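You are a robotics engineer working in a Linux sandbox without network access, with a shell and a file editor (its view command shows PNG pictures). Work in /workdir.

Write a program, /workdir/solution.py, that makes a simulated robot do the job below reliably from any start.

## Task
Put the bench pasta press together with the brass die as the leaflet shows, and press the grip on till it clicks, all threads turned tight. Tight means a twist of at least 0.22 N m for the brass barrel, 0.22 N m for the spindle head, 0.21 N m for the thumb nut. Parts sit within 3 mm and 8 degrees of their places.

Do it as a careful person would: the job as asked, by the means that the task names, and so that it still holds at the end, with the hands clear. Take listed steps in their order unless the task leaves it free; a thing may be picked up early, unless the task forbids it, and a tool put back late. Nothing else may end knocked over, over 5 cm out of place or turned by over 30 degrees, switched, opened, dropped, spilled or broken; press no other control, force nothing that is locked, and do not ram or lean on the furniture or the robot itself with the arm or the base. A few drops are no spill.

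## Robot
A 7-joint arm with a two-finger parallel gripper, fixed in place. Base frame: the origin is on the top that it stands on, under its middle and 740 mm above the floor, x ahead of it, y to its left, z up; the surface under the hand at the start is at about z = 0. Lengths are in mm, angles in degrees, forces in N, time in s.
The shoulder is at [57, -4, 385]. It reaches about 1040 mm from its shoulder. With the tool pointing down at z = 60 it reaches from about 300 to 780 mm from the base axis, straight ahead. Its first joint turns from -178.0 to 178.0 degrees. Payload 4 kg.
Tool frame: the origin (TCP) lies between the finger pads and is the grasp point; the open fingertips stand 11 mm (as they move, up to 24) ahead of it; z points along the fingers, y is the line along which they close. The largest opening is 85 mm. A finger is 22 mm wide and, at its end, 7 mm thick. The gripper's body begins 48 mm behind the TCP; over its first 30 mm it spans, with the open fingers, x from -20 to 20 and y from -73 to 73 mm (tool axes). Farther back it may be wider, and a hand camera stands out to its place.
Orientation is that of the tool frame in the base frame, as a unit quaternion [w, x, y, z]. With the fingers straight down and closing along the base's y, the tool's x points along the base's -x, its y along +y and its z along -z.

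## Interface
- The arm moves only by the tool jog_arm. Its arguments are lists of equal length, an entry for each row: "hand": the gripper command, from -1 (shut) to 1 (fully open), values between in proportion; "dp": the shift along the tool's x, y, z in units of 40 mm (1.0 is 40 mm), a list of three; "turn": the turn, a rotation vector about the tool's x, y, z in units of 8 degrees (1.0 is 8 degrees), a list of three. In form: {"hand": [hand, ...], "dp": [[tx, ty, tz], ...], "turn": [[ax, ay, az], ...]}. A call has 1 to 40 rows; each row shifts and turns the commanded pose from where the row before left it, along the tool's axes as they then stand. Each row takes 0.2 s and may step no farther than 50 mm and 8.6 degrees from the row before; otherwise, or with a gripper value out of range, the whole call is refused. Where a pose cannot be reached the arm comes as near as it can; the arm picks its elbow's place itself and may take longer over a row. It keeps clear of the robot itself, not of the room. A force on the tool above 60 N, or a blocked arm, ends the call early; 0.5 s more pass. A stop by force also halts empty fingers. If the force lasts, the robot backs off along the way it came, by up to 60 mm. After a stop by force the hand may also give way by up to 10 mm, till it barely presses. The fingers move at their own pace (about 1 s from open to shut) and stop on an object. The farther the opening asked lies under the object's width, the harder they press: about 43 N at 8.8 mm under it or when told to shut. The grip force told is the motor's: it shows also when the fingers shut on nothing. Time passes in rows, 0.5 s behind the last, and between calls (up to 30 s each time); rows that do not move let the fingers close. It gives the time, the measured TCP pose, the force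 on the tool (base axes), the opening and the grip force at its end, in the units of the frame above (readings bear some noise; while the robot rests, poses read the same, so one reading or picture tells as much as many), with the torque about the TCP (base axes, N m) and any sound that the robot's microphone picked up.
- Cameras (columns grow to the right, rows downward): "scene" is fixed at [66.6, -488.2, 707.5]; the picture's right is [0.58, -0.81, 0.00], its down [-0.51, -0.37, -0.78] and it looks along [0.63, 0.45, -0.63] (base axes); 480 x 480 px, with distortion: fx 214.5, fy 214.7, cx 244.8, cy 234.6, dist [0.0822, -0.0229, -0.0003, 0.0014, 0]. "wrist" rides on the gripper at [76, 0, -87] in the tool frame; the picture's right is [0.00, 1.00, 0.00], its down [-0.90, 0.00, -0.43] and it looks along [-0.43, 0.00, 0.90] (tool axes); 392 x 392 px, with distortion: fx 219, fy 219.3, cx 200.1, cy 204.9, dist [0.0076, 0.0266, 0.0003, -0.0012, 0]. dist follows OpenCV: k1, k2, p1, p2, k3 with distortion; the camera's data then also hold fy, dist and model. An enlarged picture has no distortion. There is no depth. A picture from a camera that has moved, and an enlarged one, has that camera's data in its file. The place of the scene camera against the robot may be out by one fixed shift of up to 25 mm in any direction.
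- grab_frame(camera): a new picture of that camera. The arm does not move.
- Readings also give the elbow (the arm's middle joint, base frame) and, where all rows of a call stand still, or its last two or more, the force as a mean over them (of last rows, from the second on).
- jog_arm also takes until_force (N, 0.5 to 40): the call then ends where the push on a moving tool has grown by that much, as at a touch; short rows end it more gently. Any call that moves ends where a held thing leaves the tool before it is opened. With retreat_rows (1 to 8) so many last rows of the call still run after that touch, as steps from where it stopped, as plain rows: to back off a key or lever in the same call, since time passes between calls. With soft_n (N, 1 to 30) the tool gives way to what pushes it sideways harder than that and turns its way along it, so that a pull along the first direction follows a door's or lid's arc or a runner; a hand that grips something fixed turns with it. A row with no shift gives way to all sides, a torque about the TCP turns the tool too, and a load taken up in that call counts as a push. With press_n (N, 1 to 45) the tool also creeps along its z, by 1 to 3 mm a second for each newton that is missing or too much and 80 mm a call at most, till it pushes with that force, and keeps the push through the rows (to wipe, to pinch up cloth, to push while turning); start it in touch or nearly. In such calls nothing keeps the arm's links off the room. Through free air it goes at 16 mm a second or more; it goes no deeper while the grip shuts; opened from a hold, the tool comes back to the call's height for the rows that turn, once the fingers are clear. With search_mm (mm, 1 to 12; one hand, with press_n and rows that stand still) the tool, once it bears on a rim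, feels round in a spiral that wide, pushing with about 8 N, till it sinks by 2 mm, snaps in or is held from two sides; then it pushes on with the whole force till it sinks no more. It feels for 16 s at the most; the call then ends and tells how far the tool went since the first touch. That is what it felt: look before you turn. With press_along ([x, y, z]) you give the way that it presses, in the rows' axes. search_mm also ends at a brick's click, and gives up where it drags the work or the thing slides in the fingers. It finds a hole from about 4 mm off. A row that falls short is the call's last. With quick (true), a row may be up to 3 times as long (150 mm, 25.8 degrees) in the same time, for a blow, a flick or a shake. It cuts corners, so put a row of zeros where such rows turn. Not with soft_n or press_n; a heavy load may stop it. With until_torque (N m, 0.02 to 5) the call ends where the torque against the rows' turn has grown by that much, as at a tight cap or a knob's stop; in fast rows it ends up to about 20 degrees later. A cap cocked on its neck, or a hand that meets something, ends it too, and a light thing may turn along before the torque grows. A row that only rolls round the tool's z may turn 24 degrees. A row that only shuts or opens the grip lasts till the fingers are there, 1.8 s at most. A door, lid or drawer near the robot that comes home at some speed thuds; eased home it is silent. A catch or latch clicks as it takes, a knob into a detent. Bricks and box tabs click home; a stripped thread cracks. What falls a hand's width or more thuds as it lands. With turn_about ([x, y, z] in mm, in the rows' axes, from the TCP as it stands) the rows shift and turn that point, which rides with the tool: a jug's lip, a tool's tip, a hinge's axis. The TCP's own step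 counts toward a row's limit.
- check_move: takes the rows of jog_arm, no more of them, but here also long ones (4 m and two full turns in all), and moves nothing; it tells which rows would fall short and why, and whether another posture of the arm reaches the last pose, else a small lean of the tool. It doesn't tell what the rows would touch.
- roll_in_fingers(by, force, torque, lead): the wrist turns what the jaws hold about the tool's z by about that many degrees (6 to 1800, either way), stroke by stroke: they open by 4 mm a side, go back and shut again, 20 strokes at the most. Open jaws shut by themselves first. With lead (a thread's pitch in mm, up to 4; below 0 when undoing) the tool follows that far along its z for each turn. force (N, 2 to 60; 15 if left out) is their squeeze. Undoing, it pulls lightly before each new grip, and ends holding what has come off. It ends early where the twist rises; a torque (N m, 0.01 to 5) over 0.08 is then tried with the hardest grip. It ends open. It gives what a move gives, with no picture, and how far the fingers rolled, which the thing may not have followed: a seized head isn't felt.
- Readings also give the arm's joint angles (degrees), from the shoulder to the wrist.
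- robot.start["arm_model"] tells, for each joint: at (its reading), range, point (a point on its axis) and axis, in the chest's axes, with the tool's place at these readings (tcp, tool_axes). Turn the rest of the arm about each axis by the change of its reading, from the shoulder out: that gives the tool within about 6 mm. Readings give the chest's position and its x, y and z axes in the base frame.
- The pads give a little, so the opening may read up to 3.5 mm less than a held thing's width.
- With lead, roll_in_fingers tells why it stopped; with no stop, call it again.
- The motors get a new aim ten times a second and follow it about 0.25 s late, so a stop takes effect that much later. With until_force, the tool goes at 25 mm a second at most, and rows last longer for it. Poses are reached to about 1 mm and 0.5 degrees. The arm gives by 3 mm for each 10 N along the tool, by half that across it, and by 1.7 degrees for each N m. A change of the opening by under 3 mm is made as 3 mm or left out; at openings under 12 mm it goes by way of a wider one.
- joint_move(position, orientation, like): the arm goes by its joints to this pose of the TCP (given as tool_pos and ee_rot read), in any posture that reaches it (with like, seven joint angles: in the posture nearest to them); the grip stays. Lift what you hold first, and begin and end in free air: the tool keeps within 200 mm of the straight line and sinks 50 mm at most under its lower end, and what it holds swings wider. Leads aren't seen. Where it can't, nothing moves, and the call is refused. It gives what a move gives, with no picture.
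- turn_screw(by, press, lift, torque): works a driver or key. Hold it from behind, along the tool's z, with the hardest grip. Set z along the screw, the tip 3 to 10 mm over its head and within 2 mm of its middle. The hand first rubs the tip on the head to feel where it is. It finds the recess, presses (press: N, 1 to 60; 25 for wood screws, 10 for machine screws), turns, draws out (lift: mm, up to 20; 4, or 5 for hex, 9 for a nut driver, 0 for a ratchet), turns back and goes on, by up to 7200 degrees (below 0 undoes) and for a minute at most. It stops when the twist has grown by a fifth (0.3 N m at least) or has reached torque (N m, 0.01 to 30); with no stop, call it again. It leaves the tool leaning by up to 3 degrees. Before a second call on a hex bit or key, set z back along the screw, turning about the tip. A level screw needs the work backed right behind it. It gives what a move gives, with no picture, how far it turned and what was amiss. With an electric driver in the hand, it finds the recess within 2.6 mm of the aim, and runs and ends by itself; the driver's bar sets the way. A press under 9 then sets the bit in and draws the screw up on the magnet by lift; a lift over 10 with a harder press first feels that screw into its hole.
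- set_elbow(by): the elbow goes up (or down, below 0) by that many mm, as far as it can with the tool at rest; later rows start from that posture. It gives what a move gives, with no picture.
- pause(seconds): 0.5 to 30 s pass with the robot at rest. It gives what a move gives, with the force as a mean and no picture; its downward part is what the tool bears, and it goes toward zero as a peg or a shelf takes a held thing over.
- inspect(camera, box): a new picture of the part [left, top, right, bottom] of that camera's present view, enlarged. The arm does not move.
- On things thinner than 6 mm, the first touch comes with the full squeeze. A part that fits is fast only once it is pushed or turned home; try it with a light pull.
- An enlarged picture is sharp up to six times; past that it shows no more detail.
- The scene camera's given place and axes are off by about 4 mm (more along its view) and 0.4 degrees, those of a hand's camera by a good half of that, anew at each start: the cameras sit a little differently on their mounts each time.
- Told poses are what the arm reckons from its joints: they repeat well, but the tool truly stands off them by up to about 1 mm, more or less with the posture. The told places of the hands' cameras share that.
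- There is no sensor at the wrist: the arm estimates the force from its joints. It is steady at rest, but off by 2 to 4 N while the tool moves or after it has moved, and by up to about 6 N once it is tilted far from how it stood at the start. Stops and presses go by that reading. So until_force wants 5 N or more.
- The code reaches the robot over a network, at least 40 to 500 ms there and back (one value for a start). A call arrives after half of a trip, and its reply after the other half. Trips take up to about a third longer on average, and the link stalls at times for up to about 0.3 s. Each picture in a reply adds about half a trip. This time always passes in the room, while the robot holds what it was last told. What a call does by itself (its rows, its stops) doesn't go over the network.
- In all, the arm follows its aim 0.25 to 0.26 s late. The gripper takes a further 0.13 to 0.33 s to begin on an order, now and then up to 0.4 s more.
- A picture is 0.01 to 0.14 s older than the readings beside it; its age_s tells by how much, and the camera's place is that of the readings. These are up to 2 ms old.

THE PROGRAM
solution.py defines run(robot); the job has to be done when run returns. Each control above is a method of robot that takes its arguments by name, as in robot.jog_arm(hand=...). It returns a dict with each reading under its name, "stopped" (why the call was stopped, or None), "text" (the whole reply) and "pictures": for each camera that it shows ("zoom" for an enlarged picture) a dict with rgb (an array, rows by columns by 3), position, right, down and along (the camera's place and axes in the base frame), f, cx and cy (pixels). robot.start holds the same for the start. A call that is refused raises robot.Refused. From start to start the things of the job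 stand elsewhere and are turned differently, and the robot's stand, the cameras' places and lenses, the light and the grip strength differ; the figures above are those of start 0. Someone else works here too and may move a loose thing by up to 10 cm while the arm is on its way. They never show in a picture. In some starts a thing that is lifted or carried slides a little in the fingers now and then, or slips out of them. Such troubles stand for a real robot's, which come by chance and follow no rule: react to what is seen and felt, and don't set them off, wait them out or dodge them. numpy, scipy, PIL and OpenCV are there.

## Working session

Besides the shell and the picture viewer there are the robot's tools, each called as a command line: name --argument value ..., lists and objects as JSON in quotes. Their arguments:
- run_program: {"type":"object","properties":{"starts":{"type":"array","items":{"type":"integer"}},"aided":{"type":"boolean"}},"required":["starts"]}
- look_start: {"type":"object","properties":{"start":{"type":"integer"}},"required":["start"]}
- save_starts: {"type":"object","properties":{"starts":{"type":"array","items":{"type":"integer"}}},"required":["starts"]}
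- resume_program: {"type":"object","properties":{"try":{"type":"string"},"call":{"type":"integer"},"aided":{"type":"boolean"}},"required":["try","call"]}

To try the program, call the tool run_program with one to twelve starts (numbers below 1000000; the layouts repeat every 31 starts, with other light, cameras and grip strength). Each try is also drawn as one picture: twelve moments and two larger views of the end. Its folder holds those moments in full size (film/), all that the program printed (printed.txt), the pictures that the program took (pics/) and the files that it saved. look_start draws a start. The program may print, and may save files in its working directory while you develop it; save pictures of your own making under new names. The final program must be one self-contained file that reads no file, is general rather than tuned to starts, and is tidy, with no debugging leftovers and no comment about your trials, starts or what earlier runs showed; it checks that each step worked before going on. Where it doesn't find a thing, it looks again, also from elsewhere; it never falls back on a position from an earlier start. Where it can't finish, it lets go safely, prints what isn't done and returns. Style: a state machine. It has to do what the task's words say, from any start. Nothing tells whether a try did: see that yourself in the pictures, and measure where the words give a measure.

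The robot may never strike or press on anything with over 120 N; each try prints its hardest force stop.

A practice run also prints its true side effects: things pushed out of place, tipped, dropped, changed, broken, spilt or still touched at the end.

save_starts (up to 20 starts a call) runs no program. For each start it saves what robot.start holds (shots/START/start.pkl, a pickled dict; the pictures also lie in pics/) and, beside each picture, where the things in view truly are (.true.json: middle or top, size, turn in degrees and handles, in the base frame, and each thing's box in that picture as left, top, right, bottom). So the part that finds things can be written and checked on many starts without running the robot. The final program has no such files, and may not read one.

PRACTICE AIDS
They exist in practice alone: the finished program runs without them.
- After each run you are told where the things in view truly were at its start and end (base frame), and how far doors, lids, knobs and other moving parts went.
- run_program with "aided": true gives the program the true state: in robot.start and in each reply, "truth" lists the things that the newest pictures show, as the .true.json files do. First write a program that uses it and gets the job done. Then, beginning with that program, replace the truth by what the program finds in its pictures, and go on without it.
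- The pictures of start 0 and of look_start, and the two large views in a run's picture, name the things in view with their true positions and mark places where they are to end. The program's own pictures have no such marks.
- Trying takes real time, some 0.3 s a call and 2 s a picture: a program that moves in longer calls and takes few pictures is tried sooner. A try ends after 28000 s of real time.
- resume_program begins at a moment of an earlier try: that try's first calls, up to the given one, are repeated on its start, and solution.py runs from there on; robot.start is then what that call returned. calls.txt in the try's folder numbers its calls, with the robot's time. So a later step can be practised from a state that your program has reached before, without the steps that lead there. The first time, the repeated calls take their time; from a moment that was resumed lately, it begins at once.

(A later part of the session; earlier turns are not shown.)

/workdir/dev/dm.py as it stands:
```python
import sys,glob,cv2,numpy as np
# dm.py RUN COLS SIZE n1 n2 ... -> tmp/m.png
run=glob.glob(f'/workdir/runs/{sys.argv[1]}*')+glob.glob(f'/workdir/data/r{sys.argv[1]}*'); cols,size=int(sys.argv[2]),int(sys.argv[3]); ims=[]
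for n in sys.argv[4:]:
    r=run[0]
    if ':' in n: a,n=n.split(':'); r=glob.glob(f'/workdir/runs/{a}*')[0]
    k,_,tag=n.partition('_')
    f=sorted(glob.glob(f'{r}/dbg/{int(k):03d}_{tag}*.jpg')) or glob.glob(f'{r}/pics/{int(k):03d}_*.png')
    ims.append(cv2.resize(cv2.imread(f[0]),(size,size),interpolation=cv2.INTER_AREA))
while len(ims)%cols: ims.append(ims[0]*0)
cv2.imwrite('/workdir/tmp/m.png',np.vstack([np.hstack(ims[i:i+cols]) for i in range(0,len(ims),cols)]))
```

View /workdir/runs/042_start21/film.png

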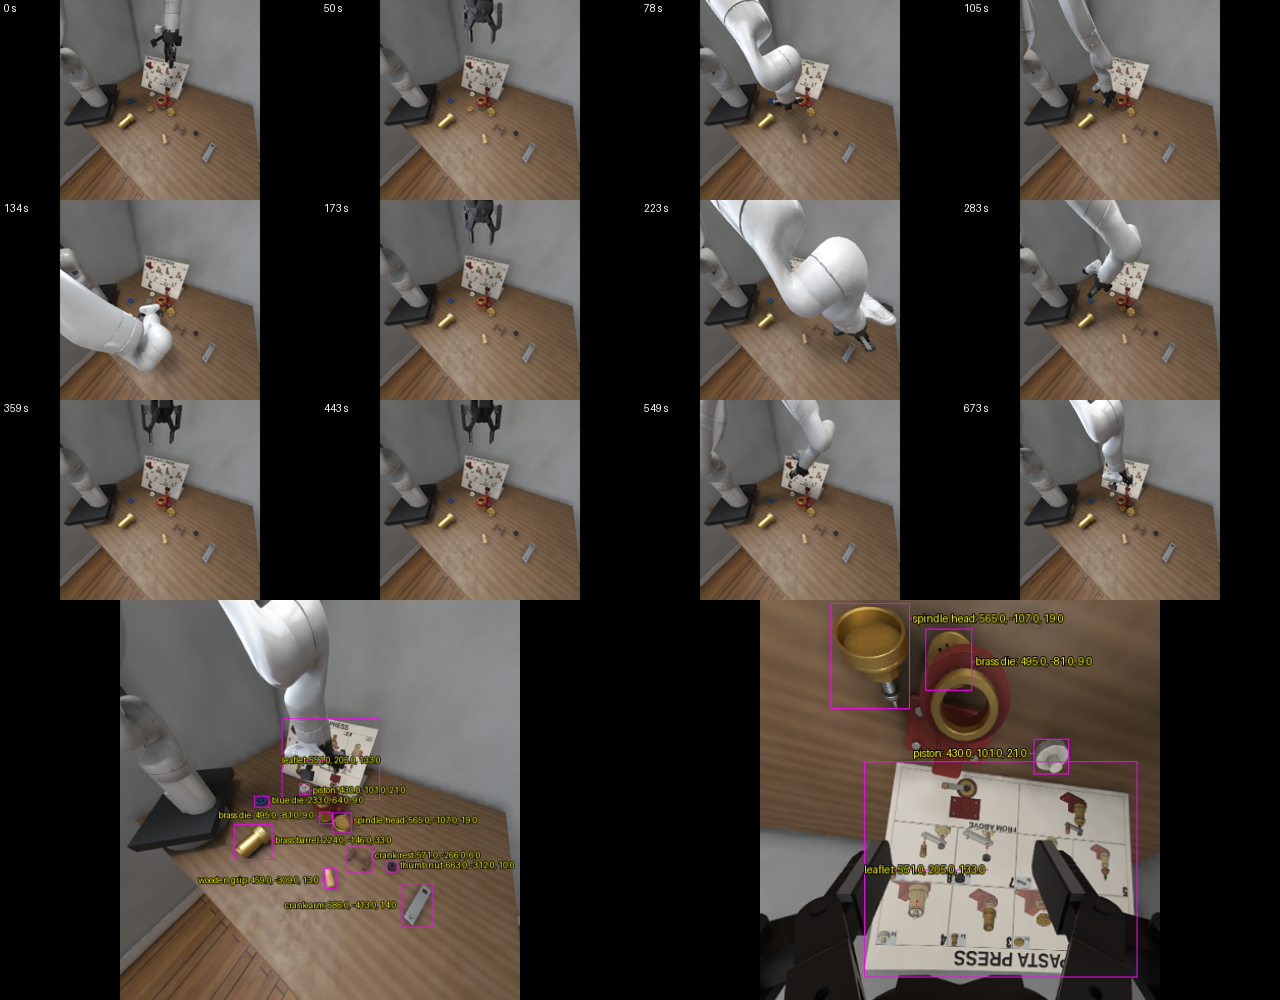

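```bash
cd /workdir && cat src/20_kit.py src/65_bench.py
```

```text
# ---------------------------------------------------------------- the kit
# Each part's z points up as it is mounted, from its underside.

RING = Lathe([(22, 70), (42, 70), (42, 88), (30.2, 88), (30.2, 99), (29, 100), (23, 100), (22, 99)])
STAND = Shape(
    "stand", "red", RING,
    Block((-16.5, 63, 10), (16.5, 95, 85)), Block((-16, 36, 70), (16, 68, 85)), Block((-60, 40, 0), (60, 124, 10)))
DIE_PROFILE = [(0, 0), (19.6, 0), (21.7, 2.4), (21.7, 6), (26.5, 6), (26.5, 17), (25.5, 18), (0, 18)]
DIE = Shape("brass die", "brass", Lathe(DIE_PROFILE))
SPARE_DIE = Shape("blue die", "blue", Lathe(DIE_PROFILE))
BARREL = Shape("brass barrel", "brass", Lathe([
    (32.7, 0), (35.7, 0), (35.8, 26), (27.2, 26), (27.4, 96), (24.2, 96), (24.2, 22), (31, 22), (31, 1.6)], groove=(35.8, 22.2)))
PISTON = Shape("piston", "white", Lathe([
    (0, 0), (21.5, 0), (23.5, 2), (23.5, 19), (22.5, 20), (9, 20), (9, 41.2), (8.2, 42), (0, 42)]))
HEAD = Shape("spindle head", "brass", Lathe([
    (0, 12), (28.2, 12), (28.2, 1.6), (29.7, 0), (32.5, 0), (32.6, 15.6), (30.7, 17.6), (19.8, 17.6), (19.7, 37.7),
    (7, 37.7), (7, 66.7), (10.9, 66.7), (10.9, 70.8), (3, 70.8), (3, 92.4), (2, 93.6), (0, 93.6)], groove=(32.6, 12.1)))
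SQUARE = Shape("spindle's square", "steel", Block((-5.5, -5.5, 70.8), (5.5, 5.5, 78)))
CRANK_THROW = 88.0
PIN = Shape("crank's pin", "steel", Lathe([(0, 10), (4, 10), (4, 27), (3, 28), (0, 28)], x=CRANK_THROW))
CRANK = Shape(
    "crank arm", "steel",
    Block((-16, -12, 0), (100, 12, 10)), Block((-6.2, -6.2, -0.01), (6.2, 6.2, 10.01), hollow=True), *PIN.solids)
NUT = Shape("thumb nut", "black", Lathe([(3.4, 0), (6.9, 0), (6.9, 7), (13.8, 7), (13.8, 19), (3.4, 19)]))
GRIP = Shape("wooden grip", "beech", Lathe([
    (0, 20), (4.3, 20), (4.3, 1), (5.5, 0), (11, 0), (11.1, 20), (13.5, 36), (12.9, 47), (11.3, 50.5), (9, 52), (0, 52)],
    groove=(11.1, 19.9)))
REST = Shape(
    "crank rest", "walnut",
    Block((-34, -24, 0), (-22, 24, 12)), Block((22, -24, 0), (34, 24, 12)), Block((-24, -8, 0), (24, 8, 4)))
LEAFLET = Shape("leaflet", "paper", Block((-210, 0, 0), (210, 2, 305)))
LEAFLET_LEAN = 29
ROBOT_MOUNT = Shape(
    "robot's mount", "black",
    Block((-112, -135, 0), (112, 210, 102)), Block((-100, 130, 0), (-30, 200, 1100)), Block((10, -50, 0), (110, 50, 330)))
WALLS = Shape("walls", "grey", Block((-900, 440, -100), (900, 900, 1500)), Block((-900, -900, -100), (-590, 900, 1500)))


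# ---------------------------------------------------------------- the steps of the leaflet, and what is on the bench

@dataclass
class Thread:
    """The hold for turning a part, the thread's pitch, and the twist to stop at."""

    hold: Hold
    lead: float
    torque: float


@dataclass
class Step:
    """The heights of a part's underside as it begins to go on, as it is let go, and at home."""

    shape: Shape
    entry: float
    rest: float
    home: float
    thread: Thread = None

    @property
    def slides_home(self):
        return self.rest - self.home > 10


STEPS = [
    Step(DIE, 100, 95.5, 94),
    Step(BARREL, 112, 96, 90, Thread(hold_at(Z * 80, 54.8, 12), 2, 0.42)),
    Step(PISTON, 186, 158, 112),
    Step(HEAD, 186, 179.3, 173.4, Thread(hold_at(Z * 31, 39, 6), 2, 0.42)),
    Step(CRANK, 267, 244.3, 244.3),
    Step(NUT, 267, 259.6, 254.3, Thread(hold_at(Z * 15, 27.6, 6), 1, 0.33)),
    Step(GRIP, 272.3, 256.3, 254.3)]
STEP_OF = {step.shape: step for step in STEPS}


class Bench:
    """What is known of the things on the bench."""

    def __init__(self):
        self.fixtures = {ROBOT_MOUNT: Thing(ROBOT_MOUNT, np.eye(4))}
        self.mounted = {}
        self.loose = {}
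        self.upset = set()

    @property
    def stand(self):
        return self.fixtures[STAND]

    @property
    def stack(self):
        return [self.stand, *self.mounted.values()]

    def set_stand(self, stand):
        self.fixtures.update({STAND: stand, WALLS: Thing(WALLS, stand.pose)})

    def things(self, without=None):
        everything = [*self.fixtures.values(), *self.mounted.values(), *self.loose.values()]
        return [thing for thing in everything if thing.shape is not without]

    def hiders(self, *without):
        """The things that may stand between the camera and some others."""
        return [thing for thing in self.things(WALLS) if thing.shape not in without]

    def standing(self):
        """The tall things that stay where they are."""
        return self.hiders(REST, *self.loose)

    def on_table(self, point):
        x, y, _ = carry(inverse(self.stand.pose), point)
        return -570 < x < 610 and -400 < y < 400

    def note(self, thing):
        """Takes down where a loose thing is; whatever was thought to be there has gone."""
        self.loose = {shape: other for shape, other in self.loose.items() if np.linalg.norm(other.middle - thing.middle) > 20}
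        self.loose[thing.shape] = thing

    def seats(self, shape, height):
        """The poses that a part can have at a height over its place, in sets, the best set first."""
        place = carry(self.mounted[CRANK].pose, X * CRANK_THROW) if shape is GRIP else self.stand.place
        place = place * [1, 1, 0] + Z * height
        if shape is not CRANK:
            return [np.array([pose(place, turn(Z, yaw)) for yaw in range(0, 360, 15)])]
        shown = bearing(self.stand.pose[:3, 0])
        nearest = shown + wrap(bearing(self.mounted[HEAD].pose[:3, 0]) - shown, 90)
        return [np.array([pose(place, turn(Z, nearest + yaw)) for yaw in yaws]) for yaws in ((0,), (90, 180, 270))]

    def free_spot(self, part):
        """A free piece of the table in easy reach where a part could be left."""
        grid = carry(self.stand.pose, np.array([(x, y, 0.0) for x in range(-400, 401, 30) for y in range(-280, 141, 30)]))
        room = clearance(grid[:, None] + Z * [[10], [90]], 0.0, self.things(part.shape), 150.0)
        awkward = unhandiness(grid) + np.abs(np.linalg.norm(grid, axis=1) - BEST_REACH) / 4
        return grid[np.argmax(room - awkward - np.linalg.norm(grid - part.middle, axis=1) / 15)]

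    def parking(self, part):
        """The poses in which a part could be left on the table, in sets, the handiest first.

        The crank may also be left on a slant, from which it sinks flat.
        """
        spot, sets = self.free_spot(part), []
        lies = [lie[:2] for lie in LIES[part.shape]]
        if part.shape is CRANK:
            lies += [(tilt, 0) for tilt in (30, -30, 50, -50, 65, -65)] + [(0, 55), (0, -55)]
        for tilt, roll in sorted(lies, key=lambda lie: abs(lie[0]) + 1.3 * abs(lie[1])):
            spins = range(0, 360, 15) if tilt % 180 and part.shape is not CRANK else [0]
            rests = [resting(part.shape, tilt, roll, 2.5) @ pose(axes=turn(Z, spin)) for spin in spins]
            sets.append(np.array([pose(spot, turn(Z, yaw)) @ rest for yaw in range(0, 360, 15) for rest in rests]))
        return sets
```

```bash
cd /workdir && cat src/60_plan.py
```

```text
# ---------------------------------------------------------------- planning grasps

STAND_OFF = 55.0
LIFT = 30.0
PUSH = 55.0
BEST_REACH = 520.0
DOWN = axes_from(-Z, -X)


@dataclass(eq=False)
class Hold:
    """The tool's pose in a part's frame and the width between the pads; `sway` adds to the cost if the part lies."""

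    tool: np.ndarray
    width: float
    cost: float = 0.0
    sway: float = 0.0

    def spun(self, angle):
        return replace(self, tool=pose(axes=turn(Z, angle)) @ self.tool)

    def doubted(self, failed):
        """This hold, dearer for each of some failed holds that leaned alike."""
        return replace(self, cost=self.cost + 1.5 * sum(self.tool[2, :3] @ other.tool[2, :3] > 0.95 for other in failed))

    def level(self, tools, slope):
        """At which tool poses the jaws are level enough to take or leave the part; those on its faces may stand in any way."""
        return (np.abs(tools[:, 2, 1]) < slope) | (abs(self.tool[2, 1]) > 0.9)

    def depths(self, points):
        """How far inside the outline of the pads some points of the part lie."""
        x, _, z = carry(inverse(self.tool), points).T
        behind = fingertip(self.width) - z
        return np.min([PAD_WIDTH / 2 - np.abs(x), behind, PAD_LENGTH - behind], axis=0)


def hold_at(point, width, bite, pitch=0.0):
    """The hold with a point `bite` behind the fingertips, the tool leaning by `pitch` from the part's axis."""
    axes = turn(Y, pitch) @ DOWN
    return Hold(pose(point - axes[:, 2] * (fingertip(width) - bite), axes), width)


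def clear_of_part(shape, holds):
    """Those of some holds of one width in which the hand touches the part with the pads alone."""
    if not holds:
        return []
    part, width = [Thing(shape, pose(Z * 1000))], holds[0].width
    tools = part[0].pose @ np.array([hold.tool for hold in holds])
    knuckles = hand_balls(width)[hand_balls(width)[:, 3] >= 7]
    free = (hand_room(tools, width + 4, part) > 1) & (clearance(place_balls(tools, knuckles), knuckles[:, 3], part) > 4)
    for back in (0, 15, 30):
        free &= hand_room(tools @ pose(-Z * back), min(width + 12, WIDEST), part) > 3
    return [hold for hold, ok in zip(holds, free) if ok]


def round_holds(shape, seats, balance, weight):
    """The sound holds on a round part; a seat is a stretch (low, high, width) that the pads can bear on."""
    holds = []
    for low, high, width in seats:
        line = np.arange(low + 0.5, high)[:, None] * Z
        for pitch in range(-180, 180, 10):
            for bite in (2, 5, 8, 12, 17):
                found = []
                for height in np.arange(low - 6, high + 7, 2.5):
                    hold = hold_at(Z * height, width, bite, pitch)
                    depths = hold.depths(line)
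                    contact = line[depths > 0.5, 2]
                    if len(contact) >= 7 and depths.max() >= 4:
                        hides_seat = angle_between(carry(hold.tool, CAMERA_PLACE), Z) < 18
                        hold.cost = 12 / len(contact) + 3 / depths.max() + 0.3 * hides_seat
                        hold.sway = (weight * (contact.mean() - balance) / len(contact) / 8) ** 2
                        found.append(hold)
                found = clear_of_part(shape, [hold for hold in found if hold.sway < 5])
                if found:
                    holds += dict.fromkeys([min(found, key=lambda hold: hold.cost + hold.sway),
                                            found[0], found[len(found) // 2], found[-1]])
    return holds


def crank_holds():
    """The sound holds across the crank's width, which bear a push best near its hole, and those across its thickness."""
    flank = np.array([(x, 0, z) for x in range(-15, 100, 2) for z in (1, 3, 5, 7, 9)], float)
    holds = []
    for x in (18, 30, 44, 60, 74):
        for pitch in range(-180, 180, 15):
            for bite in (2, 4, 7):
                hold = hold_at(np.array([x, 0, 5]), 24, bite, pitch)
                area = 4 * np.count_nonzero(hold.depths(flank) >= 0)
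                for side, doubt in ((0, 0), (180, 0.3)):
                    holds.append(Hold(hold.tool @ pose(axes=turn(Z, side)), 24, 100 / area + x / 50 + doubt))
    on_faces = [Hold(pose((x, 0, 5), turn(X, roll)) @ hold_at(Z * 0, 10, 2, pitch).spun(side).tool, 10, 1 + x / 50)
                for x in (44, 56, 68) for roll in (-90, 90) for pitch in (0, -20, 20, -40, 40) for side in (0, 180)]
    return clear_of_part(CRANK, holds) + clear_of_part(CRANK, on_faces)


# For each round part: the stretches that the pads can bear on, the height of its centre of weight, and its weight in N.
SEATS = {
    DIE: ([(6, 17.5, 53)], 10, 2.5), BARREL: ([(28, 96, 54.8)], 38, 4), PISTON: ([(20, 42, 18), (2, 19, 47)], 14, 0.6),
    HEAD: ([(17.5, 37.6, 39), (0, 16, 64.8), (38, 66.5, 14)], 24, 4), NUT: ([(7, 19, 27.6)], 12, 0.2),
    GRIP: ([(30, 50, 26.5)], 28, 0.2)}


@cache
def holds_on(shape):
    """The holds in which a part can be mounted."""
    return crank_holds() if shape is CRANK else round_holds(shape, *SEATS[shape])


@cache
def carrying_holds_on(shape):
    """The holds in which a part can be moved on the table; the crank can also be taken by its pin."""
    if shape is not CRANK:
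        return holds_on(shape)
    on_pin = [Hold(pose(X * CRANK_THROW) @ hold_at(Z * 22, 8, bite, pitch).spun(side).tool, 8, 3 + abs(heading(side)[0]))
              for pitch, bite in ((0, 8), (-20, 5), (20, 5), (-40, 2), (40, 2)) for side in range(0, 360, 30)]
    return holds_on(CRANK) + clear_of_part(CRANK, on_pin)


@dataclass
class Reach:
    """A way to take hold of a thing or to let go of it."""

    tool: np.ndarray
    posture: np.ndarray
    opening: float
    cost: float


@dataclass
class Transfer:
    """How a part is taken so that it can be set down again."""

    hold: Hold
    take: Reach
    cost: float


@dataclass
class Push:
    """Where the shut fingers go behind a thing, and the shift with which they push it along."""

    tool: np.ndarray
    posture: np.ndarray
    shift: np.ndarray
    cost: float


def unhandiness(points):
    """How far points on the table lie outside the band that the arm reaches best, or towards the post that bars its way."""
    x, y = points[..., 0], points[..., 1]
    return np.maximum(np.abs(np.hypot(x, y) - BEST_REACH) - 120, 0) + np.maximum(150 - x, 0) * (y > 0)


def lean_cost(tools):
    """Nothing for a tool that points down, one for a level one, and much more for one that points up."""
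    return (1 + tools[..., 2, 2]) ** 2 + 10 * np.maximum(tools[..., 2, 2] - 0.2, 0)


class Planner:
    """Chooses grasps and set-downs that the arm can reach among the things about."""

    def __init__(self, model, things):
        self.model, self.things = model, things

    def reaches(self, tools, width, start):
        """For each tool pose the best Reach from a posture, or None; the hand must be free to back out, the arm also to rise."""
        result = [None] * len(tools)
        above_table = lambda at, wide: np.minimum(hand_room(at, wide, []), hand_room(at @ pose(-Z * STAND_OFF), wide, [])) > 3.5
        live = np.flatnonzero(above_table(tools, width))
        room, opening = np.full(len(live), -np.inf), np.zeros(len(live))
        for wide in np.minimum(width + np.array([22, 11]), WIDEST):
            tight = np.flatnonzero(room < 6)
            at = tools[live[tight]]
            free = np.min([hand_room(at @ pose(-Z * STAND_OFF * share), wide, self.things, table=False)
                           for share in (0, 0.3, 0.6, 1)], axis=0)
            better = above_table(at, wide) & (free > room[tight] + 1)
            room[tight[better]], opening[tight[better]] = free[better], wide
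        live, opening, room = live[room > 2], opening[room > 2], room[room > 2]
        q, index = self.model.postures(tools[live])
        if not len(q):
            return result
        at = tools[live][index]
        strain = self.model.strain(q)
        for way in (at @ pose(-Z * STAND_OFF), pose(Z * LIFT) @ at):
            moved, good = self.model.polish(q, way[:, :3, 3], way[:, :3, :3], 3)
            good &= (self.model.margin(moved).min(1) > 4) & (arm_room(self.model, moved, self.things) > 10)
            strain = np.where(good, np.maximum(strain, self.model.strain(moved)), np.inf)
        strain[(arm_room(self.model, q, self.things) < 15) | (self_room(self.model, q) < 30)] = np.inf
        cost = strain + 1.5 * np.maximum(1 - room[index] / 14, 0) ** 2 + 0.3 * (opening[index] < width + 15)
        cost += np.abs(q - start).max(1) / 300
        for k in np.argsort(-cost):
            if np.isfinite(cost[k]):
                result[live[index[k]]] = Reach(at[k], q[k], opening[index[k]], cost[k] + lean_cost(at[k]))
        return result

    @staticmethod
    def hold_cost(thing, hold):
        return hold.cost + hold.sway * (1 - max(thing.axis[2], 0) ** 2)

    def take(self, thing, hold, start, shunned):
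        """The best way to take a thing with a hold, turned round the thing's axis if it is round; or None."""
        spins = [hold] if thing.shape is CRANK else [hold.spun(angle) for angle in range(0, 360, 15)]
        tools = thing.pose @ np.array([spun.tool for spun in spins])
        usable = np.flatnonzero(hold.level(tools, 0.45) & (tools[:, 2, 2] < -0.1))
        found = [(spins[k], reach) for k, reach in zip(usable, self.reaches(tools[usable], hold.width, start)) if reach]
        for _, reach in found:
            alike = [np.linalg.norm(reach.tool[:3, 3] - tool[:3, 3]) < 12 and abs(reach.tool[:3, 1] @ tool[:3, 1]) > 0.9
                     for tool in shunned]
            reach.cost += self.hold_cost(thing, hold) + 3 * reach.tool[2, 1] ** 2 + 2 * sum(alike)
        return min(found, key=lambda entry: entry[1].cost, default=None)

    def set_down(self, hold, goals, start):
        """The best Reach that leaves a held part at one of some poses, or None."""
        tools = goals @ hold.tool
        reaches = self.reaches(tools[hold.level(tools, 0.2)], hold.width, start)
        return min(filter(None, reaches), key=lambda reach: reach.cost, default=None)

    def transfer(self, thing, holds, goals, start, shunned):
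        """The cheapest Transfer found that takes a thing to one of some poses, or None."""
        spins = np.array([pose(axes=turn(Z, angle)) for angle in range(0, 1 if thing.shape is CRANK else 360, 15)])

        def least_lean(poses, hold):
            tools = (poses @ hold.tool).reshape(-1, 4, 4)
            tools = tools[hold.level(tools, 0.45)]
            tools = tools[np.argsort(lean_cost(tools), kind="stable")[:24:3]]
            free = hand_room(tools, min(hold.width + 11, WIDEST), self.things) > 2
            return lean_cost(tools[free]).min(initial=np.inf)

        bounds = [self.hold_cost(thing, hold) + least_lean(thing.pose @ spins, hold) + least_lean(goals, hold) for hold in holds]
        best = None
        for k in np.argsort(bounds):
            if bounds[k] >= (best.cost - 0.7 if best else np.inf):
                break
            taken = self.take(thing, holds[k], start, shunned)
            leave = taken and self.set_down(taken[0], goals, taken[1].posture)
            if leave and (best is None or taken[1].cost + leave.cost < best.cost):
                best = Transfer(*taken, taken[1].cost + leave.cost)
        return best

    def push(self, thing, start):
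        """The best Push with the shut fingers that moves a thing towards open room and easy reach, or None."""
        skin, options = carry(thing.pose, thing.shape.corners), []
        axes = np.array([turn(Z, side) @ turn(Y, lean) @ turn(Z, roll) @ DOWN for lean in (0, 20, 40, 55, 68)
                         for side in range(0, 360 if lean else 90, 30) for roll in range(0, 360, 90)])
        balls = hand_balls(0)
        tools = np.array([pose(-R[:, 2] * fingertip(0), R) for R in axes])
        tools[:, 2, 3] += 4 - (place_balls(tools, balls)[..., 2] - balls[:, 3])[:, balls[:, 3] < 6.5].min(1)
        for way in map(heading, range(0, 360, 20)):
            rooms = clearance(skin + np.linspace(0, PUSH, 5)[:, None, None] * way, 0.0, self.things, 70.0)
            gain = (rooms[-1] - rooms[0]) / 20 + (unhandiness(thing.middle) - unhandiness(thing.middle + PUSH * way)) / 30
            if rooms.min() < min(rooms[0], 3) - 1 or gain < 0.1:
                continue
            behind = pose(thing.middle * [1, 1, 0] + way * (((skin - thing.middle) @ way).min() - 16)) @ tools
            shift = way * (PUSH + 10)
            for motion in (pose(), pose(-Z * STAND_OFF / 2), pose(-Z * STAND_OFF)):
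                behind = behind[hand_room(behind @ motion, 0, [thing, *self.things]) > 2.5]
            for share in (0.3, 0.6, 1):
                behind = behind[hand_room(pose(shift * share) @ behind, 0, self.things) > 2.5]
            q, index = self.model.postures(behind)
            if len(q):
                end, good = self.model.polish(q, behind[index, :3, 3] + shift, behind[index, :3, :3])
                good &= (self.model.margin(end).min(1) > 4) & (self_room(self.model, q) > 30)
                good &= np.minimum(arm_room(self.model, q, self.things), arm_room(self.model, end, self.things)) > 15
                costs = self.model.effort(q, start) + lean_cost(behind[index]) - gain
                options += [Push(behind[index[k]], q[k], shift, costs[k]) for k in np.flatnonzero(good)]
        return min(options, key=lambda push: push.cost, default=None)


def viewpoints(point, distance, slant):
    """Tool poses whose camera sees a point clear of the fingers, with how far each is from the distance and slant asked."""
    tools, misses = [], []
    for side in range(0, 360, 30):
        for lean in (-50, -38, -25, -12, 0, 12, 25, 38, 50):
            for aside in (2, 13, 24):
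                for far in (distance, distance + 70, distance + 160):
                    axes = turn(Z, side) @ turn(Y, aside - lean) @ DOWN
                    eye = point + far * turn(Z, side) @ turn(Y, -lean) @ Z
                    tools.append(pose(eye - axes @ CAMERA_PLACE, axes))
                    misses.append(abs(abs(lean) - slant) / 12 + (far - distance) / 80 + abs(aside - 13) / 60)
    return np.array(tools), np.array(misses)
```

```bash
cd /workdir && for s in 1 9 20 28; do echo == $s; grep -v '^>>' runs/042_start$s/log.txt | grep -v '^rest?' | awk '/^DROP/{n++; last=NR} {a[NR]=$0} END{for(i=last;i<last+26;i++) print a[i]}' | grep -v '^spot' | cut -c1-140; done
```

```text
== 1
DROP brass die [367.5 296.2 124.7] 0
SETBACK DROP
===== RECOVER 0 t 100.2 call 49
===== SURVEY 0 t 103.9 call 51
===== LOCATE 0 t 141.9 call 69
SETBACK the brass die is no longer where it was
===== RECOVER 0 t 145.6 call 72
===== SURVEY 0 t 148.6 call 73
== 9
DROP piston [387.6 299.  277.8] 0
SETBACK DROP
===== RECOVER 2 t 558.2 call 212
===== CHECK 3 t 562.5 call 214
check 217 piston score 0.04 len 359 [ 0.6 -0.5  0.2] 2.1 0.0
check 220 piston score 0.35 len 851 [ 4.3 -1.4 65.9] 23.2 2.2
check 223 piston score 0.33 len 1132 [ 4.  -3.4 67. ] 27.9 6.5
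SETBACK the piston is not on the press
===== RECOVER 2 t 581.1 call 223
===== CHECK 2 t 587.2 call 224
check 226 brass barrel score 0.62 len 913 [ 0.6  1.1 -0.5] 0.3 -0.0
===== SURVEY 2 t 589.5 call 226
SETBACK the piston is nowhere on the table
===== RECOVER 3 t 658.4 call 260
===== CHECK 3 t 663.8 call 261
== 20
DROP piston [348.2   7.  261. ] 0
SETBACK DROP
===== RECOVER 2 t 949.1 call 381
===== CHECK 3 t 953.3 call 383
check 386 piston score 0.1 len 361 [  1.    0.5 -10.2] 2.1 -0.1
check 388 piston score 0.34 len 805 [-2.8 -0.8 63.9] 16.2 -0.6
check 390 piston score 0.39 len 1166 [-2.4 -0.8 63.9] 14.8 -0.5
SETBACK the piston is not on the press
===== RECOVER 2 t 966.6 call 390
===== CHECK 2 t 973.0 call 391
check 394 brass barrel score 0.69 len 909 [ 0.1 -0.1 -1.2] 0.8 -0.0
===== SURVEY 2 t 977.7 call 394
SETBACK the piston is nowhere on the table
===== RECOVER 3 t 1051.6 call 427
===== CHECK 3 t 1054.9 call 428
check 430 piston score 0.11 len 352 [  1.4   1.1 -10.6] 2.6 -0.1
check 432 piston score 0.34 len 823 [-2.1 -0.5 63.1] 14.2 -0.6
check 434 piston score 0.38 len 1168 [-2.4 -0.9 64. ] 15.6 -0.5
== 28
DROP piston [218.7 337.5 239.1] 0
SETBACK DROP
===== RECOVER 2 t 777.4 call 307
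===== CHECK 2 t 781.6 call 309
check 313 brass barrel score 0.84 len 913 [-0.3  0.1 -1.4] 0.4 -0.0
===== SURVEY 2 t 787.9 call 313
SETBACK the piston is nowhere on the table
===== RECOVER 3 t 858.1 call 345
===== CHECK 3 t 861.3 call 346
check 348 piston score 0.4 len 397 [-0.  -0.2 -8.5] 0.6 0.0
check 350 piston score 0.33 len 627 [  0.6  -0.1 -12.9] 3.2 -0.0
check 354 piston score 0.32 len 773 [  0.2  -0.3 -13.6] 2.4 -0.0
SETBACK the piston is not on the press
===== RECOVER 2 t 879.3 call 354
===== CHECK 2 t 884.8 call 355
check 357 brass barrel score 0.88 len 913 [ 0.  -0.2 -1.1] 0.2 0.0
===== SURVEY 2 t 887.2 call 357
```

```bash
cd /workdir && python dev/dm.py 042_start9 4 300 042_start9:220_check 042_start9:223_check 042_start20:388_check 042_start20:390_check 042_start1:072_spot 042_start28:348_check 042_start28:350_check 042_start28:354_check; grep -v '^>>' runs/042_start1/log.txt | grep -A32 '^DROP' | grep '^spot' | cut -c1-140 | tail -12; cat src/30_fit.py
```

```text
spot 64 [325.  319.4  15. ] None
spot 67 [316.9 307.4  15. ] ('brass die', array([339.7, 302.9,  19.2]), 0.73, 59)
spot 72 thumb nut score 0.0 len 0
spot 72 [339.7 302.9  19.2] None
spot 76 spindle head score 0.66 len 950
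spot 76 [483.9 295.7  15. ] ('spindle head', array([494.3, 320.6,  19.2]), 0.66, 251)
spot 77 piston score 0.76 len 489
spot 77 [146.1 403.   15. ] ('piston', array([146.8, 404.2,  21. ]), 0.76, 178)
spot 78 brass barrel score 0.77 len 735
spot 78 [322.5  71.9  15. ] ('brass barrel', array([352.2,  91.7,  33. ]), 0.77, 270)
spot 79 crank arm score 0.71 len 637
spot 79 [560.3 177.6  15. ] ('crank arm', array([540.1, 182.1,  14. ]), 0.71, 196)
# ---------------------------------------------------------------- measuring in pictures

class View:
    """A picture without distortion, with its camera's pose and what blocks its sight."""

    def __init__(self, rgb, focal, centre, camera):
        self.rgb, self.focal, self.centre, self.camera = rgb, focal, np.array(centre, float), camera
        self.lab = cv2.cvtColor(rgb.astype(np.float32) / 255, cv2.COLOR_RGB2Lab) * np.float32([1, 1.5, 1.5])
        self.blocked = np.zeros(rgb.shape[:2], np.uint8)
        self._slopes = {}

    @property
    def eye(self):
        return self.camera[:3, 3]

    def project(self, points):
        local = carry(inverse(self.camera), points)
        return self.centre + self.focal * local[..., :2] / np.maximum(local[..., 2:], 1.0)

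    def on_level(self, pixels, height):
        """Where the rays through some pixels meet a level plane."""
        flat = (np.asarray(pixels, float) - self.centre) / self.focal
        rays = flat @ self.camera[:3, :2].T + self.camera[:3, 2]
        return self.eye + rays * (height - self.eye[2]) / np.minimum(rays[..., 2:], -0.05)

    def scale(self, point):
        """Pixels per mm at a point."""
        return self.focal / max((point - self.eye) @ self.camera[:3, 2], 1.0)

    def in_front(self, hull, near=20.0):
        """Points that span the piece of a convex body that lies before the camera."""
        depth = (hull - self.eye) @ self.camera[:3, 2] - near
        ahead = depth > 0
        share = depth[ahead, None] / (depth[ahead, None] - depth[~ahead])
        cuts = hull[ahead, None] + share[..., None] * (hull[~ahead] - hull[ahead, None])
        return np.vstack([hull[ahead], cuts.reshape(-1, 3)])

    def cover(self, things, border=0):
        """The mask of the pixels that some things cover."""
        mask = np.zeros(self.rgb.shape[:2], np.uint8)
        for thing in things:
            for hull in (carry(thing.pose, hull) for hull in thing.shape.hulls):
                pixels = self.project(self.in_front(hull))
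                if len(pixels):
                    cv2.fillConvexPoly(mask, cv2.convexHull(np.round(pixels).astype(np.int32)), 1)
        return cv2.dilate(mask, np.ones((2 * border + 1,) * 2, np.uint8))

    def shows(self, pixels, mask=0):
        """Which of some pixels lie in the picture, with nothing in their way and outside a mask."""
        limit = np.array(self.blocked.shape[::-1]) - 3
        cells = np.clip(np.round(pixels), 0, limit).astype(int)
        return np.all((pixels > 2) & (pixels < limit), axis=1) & ((self.blocked | mask)[cells[:, 1], cells[:, 0]] == 0)

    def share_shown(self, thing):
        return self.shows(self.project(carry(thing.pose, thing.shape.corners))).mean()

    def slopes(self, blur):
        """The colour gradients along x and y, in units of the picture's usual gradient."""
        if blur not in self._slopes:
            smooth = cv2.GaussianBlur(self.lab, (0, 0), blur)
            dx, dy = cv2.Scharr(smooth, -1, 1, 0) / 32, cv2.Scharr(smooth, -1, 0, 1) / 32
            usual = np.percentile(np.sqrt((dx ** 2 + dy ** 2).sum(2)), 40) + 0.05
            self._slopes[blur] = dx / usual, dy / usual
        return self._slopes[blur]

    def trace(self, things, spacing, hiders=()):
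        """The things' visible edge points, their pixels and their normals in the picture."""
        points, tangents = outline(things, self.eye, spacing, hiders)
        pixels = self.project(points)
        along = unit(self.project(points + 0.1 * tangents) - pixels)
        shown = self.shows(pixels)
        return points[shown], pixels[shown], (along[:, ::-1] * [1, -1])[shown]

    def edges_across(self, pixels, normals, reach, blur):
        """Offsets and strengths (0 to 1) of the edges that cross each pixel's normal."""
        offsets = np.arange(-reach - 1, reach + 2, dtype=float)
        at = (pixels[:, None] + offsets[:, None] * normals[:, None]).astype(np.float32)
        dx, dy = (cv2.remap(d, at, None, cv2.INTER_CUBIC) for d in self.slopes(blur))
        nx, ny = normals.T[..., None, None]
        across, along = np.linalg.norm(dx * nx + dy * ny, axis=2), np.linalg.norm(dx * ny - dy * nx, axis=2)
        left, mid, right = across[:, :-2], across[:, 1:-1], across[:, 2:]
        peak = (mid > left) & (mid >= right)
        clear = np.maximum(mid - 1.5 * along[:, 1:-1] - 1, 0)
        shift = 0.5 * (right - left) / np.maximum(2 * mid - left - right, 1e-6)
        return offsets[1:-1] + peak * shift, peak * clear / (clear + 2)


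def edge_rows(view, things, frame, hiders, width):
    """For one view: how each edge point moves with the things and with the camera, and the edges near it, in mm."""
    scale = view.scale(frame[:3, 3])
    spacing = max(5 / scale, 0.7 * width)
    points, pixels, normals = view.trace(things, spacing, hiders)
    if not len(points):
        return None
    local = carry(inverse(view.camera), points)
    pull = np.column_stack([normals, -(normals * local[:, :2]).sum(1) / local[:, 2]])
    pull *= view.focal / local[:, 2:] / scale
    in_frame = pull @ view.camera[:3, :3].T @ frame[:3, :3]
    rows = np.hstack([in_frame, np.radians(np.cross(carry(inverse(frame), points), in_frame)),
                      -pull, -np.radians(np.cross(local, pull))])
    width_px = max(width * scale, 0.8)
    blur = 1.0 if width_px < 4 else 2.0
    offsets, strengths = view.edges_across(pixels, normals, math.ceil(3 * width_px), blur)
    return rows, offsets / scale, strengths, width_px / scale, spacing * len(rows)


@dataclass
class Fit:
    """The motion that lays things on their edges, the camera's own correction, and the share found of the edges' length."""

    motion: np.ndarray
    camera: np.ndarray
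    score: float = 0.0
    length: float = 0.0

    @property
    def evidence(self):
        return (self.score - 0.4) * self.length


def fit(things, views, frame, slack, reach, hiders=(), camera_slack=(0, 0)):
    """Moves things as one body till their edges lie on those of the views.

    `slack` gives the likely shifts and turns along the axes of `frame`; `reach` how far off the edges may be.
    """
    give = np.maximum(np.concatenate([slack, np.repeat(camera_slack, 3)]), 1e-4)
    stiffness = np.diag(1 / give ** 2)
    finest = max(0.2, 0.8 / max(view.scale(frame[:3, 3]) for view in views))
    rounds = max(1, math.ceil(math.log(max(reach / finest, 1), 1.7)))
    result, total = Fit(np.eye(4), np.eye(4)), np.zeros(12)
    for width in [*np.geomspace(max(reach, finest), finest, rounds + 1), finest]:
        moved, pivot = [thing.moved(result.motion) for thing in things], result.motion @ frame
        data = [edge_rows(view, moved, pivot, hiders, width) for view in views]
        data = [d for d in data if d is not None]
        if sum(len(d[0]) for d in data) < 12:
            return Fit(np.eye(4), np.eye(4))
        step = np.zeros(12)
        for _ in range(6):
            A, b, found = stiffness.copy(), -stiffness @ total, []
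            for rows, offsets, strengths, sigma, _ in data:
                weights = strengths * np.exp(-0.5 * ((offsets - (rows @ step)[:, None]) / sigma) ** 2)
                found.append(np.minimum(weights.max(1) * 3, 1))
                weights /= (weights.sum(1, keepdims=True) + 0.15) * len(rows) / 100 * max(sigma, 0.3) ** 2
                A += rows.T @ (rows * weights.sum(1, keepdims=True))
                b += rows.T @ (weights * offsets).sum(1)
            step = np.linalg.solve(A, b)
        total += step
        result = Fit(pivot @ twist(step[:6]) @ inverse(frame), result.camera @ twist(step[6:]),
                     float(np.concatenate(found).mean()), sum(d[4] for d in data))
        for view in views:
            view.camera = view.camera @ twist(step[6:])
    return result
```

View /workdir/tmp/m.png

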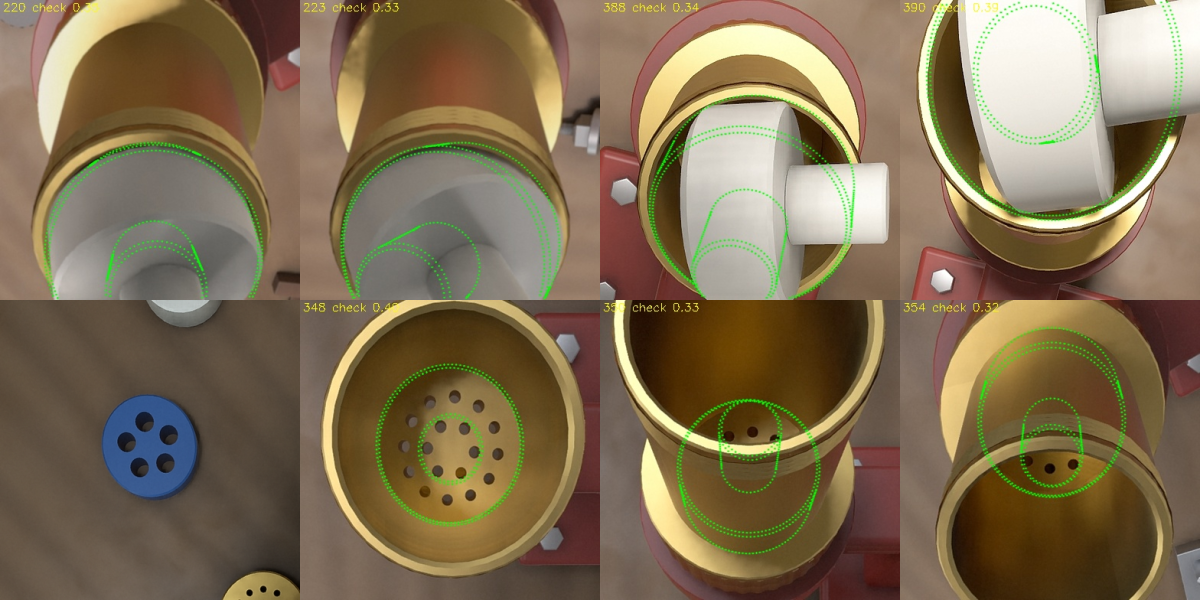

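```bash
cd /workdir && grep -v '^>>' runs/042_start14/log.txt | grep -v '^rest?' | grep -A60 '^DROP crank' | grep -v 'score' | cut -c1-130 | head -40; python - <<'E'
import cv2,glob,numpy as np
ims=[]
for s in (14,28,11):
    f=sorted(glob.glob(f'runs/042_start{s}/film/*'))
    print(f[-3:])
    im=cv2.imread(f'runs/042_start{s}/film.png'); ims.append(im[600:1000,120:520])
cv2.imwrite('tmp/m.png',np.hstack(ims))
E
```

```text
DROP crank arm [116.5 508.9 382.3] 0
SETBACK DROP
===== RECOVER 4 t 1096.3 call 360
===== CHECK 4 t 1100.5 call 362
square [[97, 25], [97, 25], [97, 25], [97, 25], [97, 26], [97, 26], [26, 48], [9, 63], [26, 86]] stand 44.9
===== SURVEY 4 t 1105.6 call 366
spot 369 [-63.9 242.6  15. ] ('blue die', array([-64.1, 233.1,   9. ]), 0.78, 119)
spot 370 [336.9 609.   15. ] ('thumb nut', array([336.4, 609.2,   9.5]), 0.95, 95)
spot 371 [ 79.  231.9  15. ] None
spot 376 [413.9 716.8  15. ] ('wooden grip', array([409. , 717.8,  12.8]), 0.92, 155)
spot 379 [ 90.7 241.   15. ] None
spot 386 [103.8 534.7  15. ] None
spot 387 [254.7 605.5  15. ] None
spot 388 [ 90.7 462.5  15. ] None
spot 393 [-117.5  230.9   15. ] None
spot 401 [ 31.5 290.2  15. ] None
SETBACK the crank arm is nowhere on the table
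===== RECOVER 5 t 1188.4 call 405
===== CHECK 5 t 1191.9 call 406
SETBACK the crank arm is not on the press
===== RECOVER 4 t 1215.6 call 416
===== CHECK 4 t 1220.7 call 417
square [[97, 25], [97, 25], [97, 25], [97, 26], [97, 26], [97, 26], [26, 48], [7, 66], [26, 93]] stand 44.9
===== SURVEY 4 t 1229.3 call 422
spot 425 [-62.  242.2  15. ] ('blue die', array([-64. , 233.1,   9. ]), 0.77, 117)
spot 426 [336.7 609.5  15. ] ('thumb nut', array([336.4, 609.4,   9.5]), 0.92, 91)
spot 431 [413.4 718.9  15. ] ('wooden grip', array([408.8, 717.9,  12.8]), 0.92, 158)
spot 434 [ 87.7 240.   15. ] None
spot 441 [104. 535.  15.] None
spot 442 [255.  603.3  15. ] None
spot 443 [ 88.  461.4  15. ] None
spot 447 [-117.9  230.    15. ] None
spot 455 [ 32.6 294.6  15. ] None
SETBACK the crank arm is nowhere on the table
===== RECOVER 5 t 1307.7 call 459
===== CHECK 5 t 1311.2 call 460
SETBACK the crank arm is not on the press
===== RECOVER 4 t 1335.2 call 470
===== CHECK 4 t 1341.1 call 471
square [[96, 25], [97, 25], [97, 25], [97, 26], [97, 26], [97, 26], [25, 49], [8, 63], [27, 86]] stand 44.9
['runs/042_start14/film/09_1399s.png', 'runs/042_start14/film/10_1633s.png', 'runs/042_start14/film/11_1955s.png']
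['runs/042_start28/film/09_1067s.png', 'runs/042_start28/film/10_1252s.png', 'runs/042_start28/film/11_1459s.png']
['runs/042_start11/film/09_585s.png', 'runs/042_start11/film/10_803s.png', 'runs/042_start11/film/11_883s.png']
```

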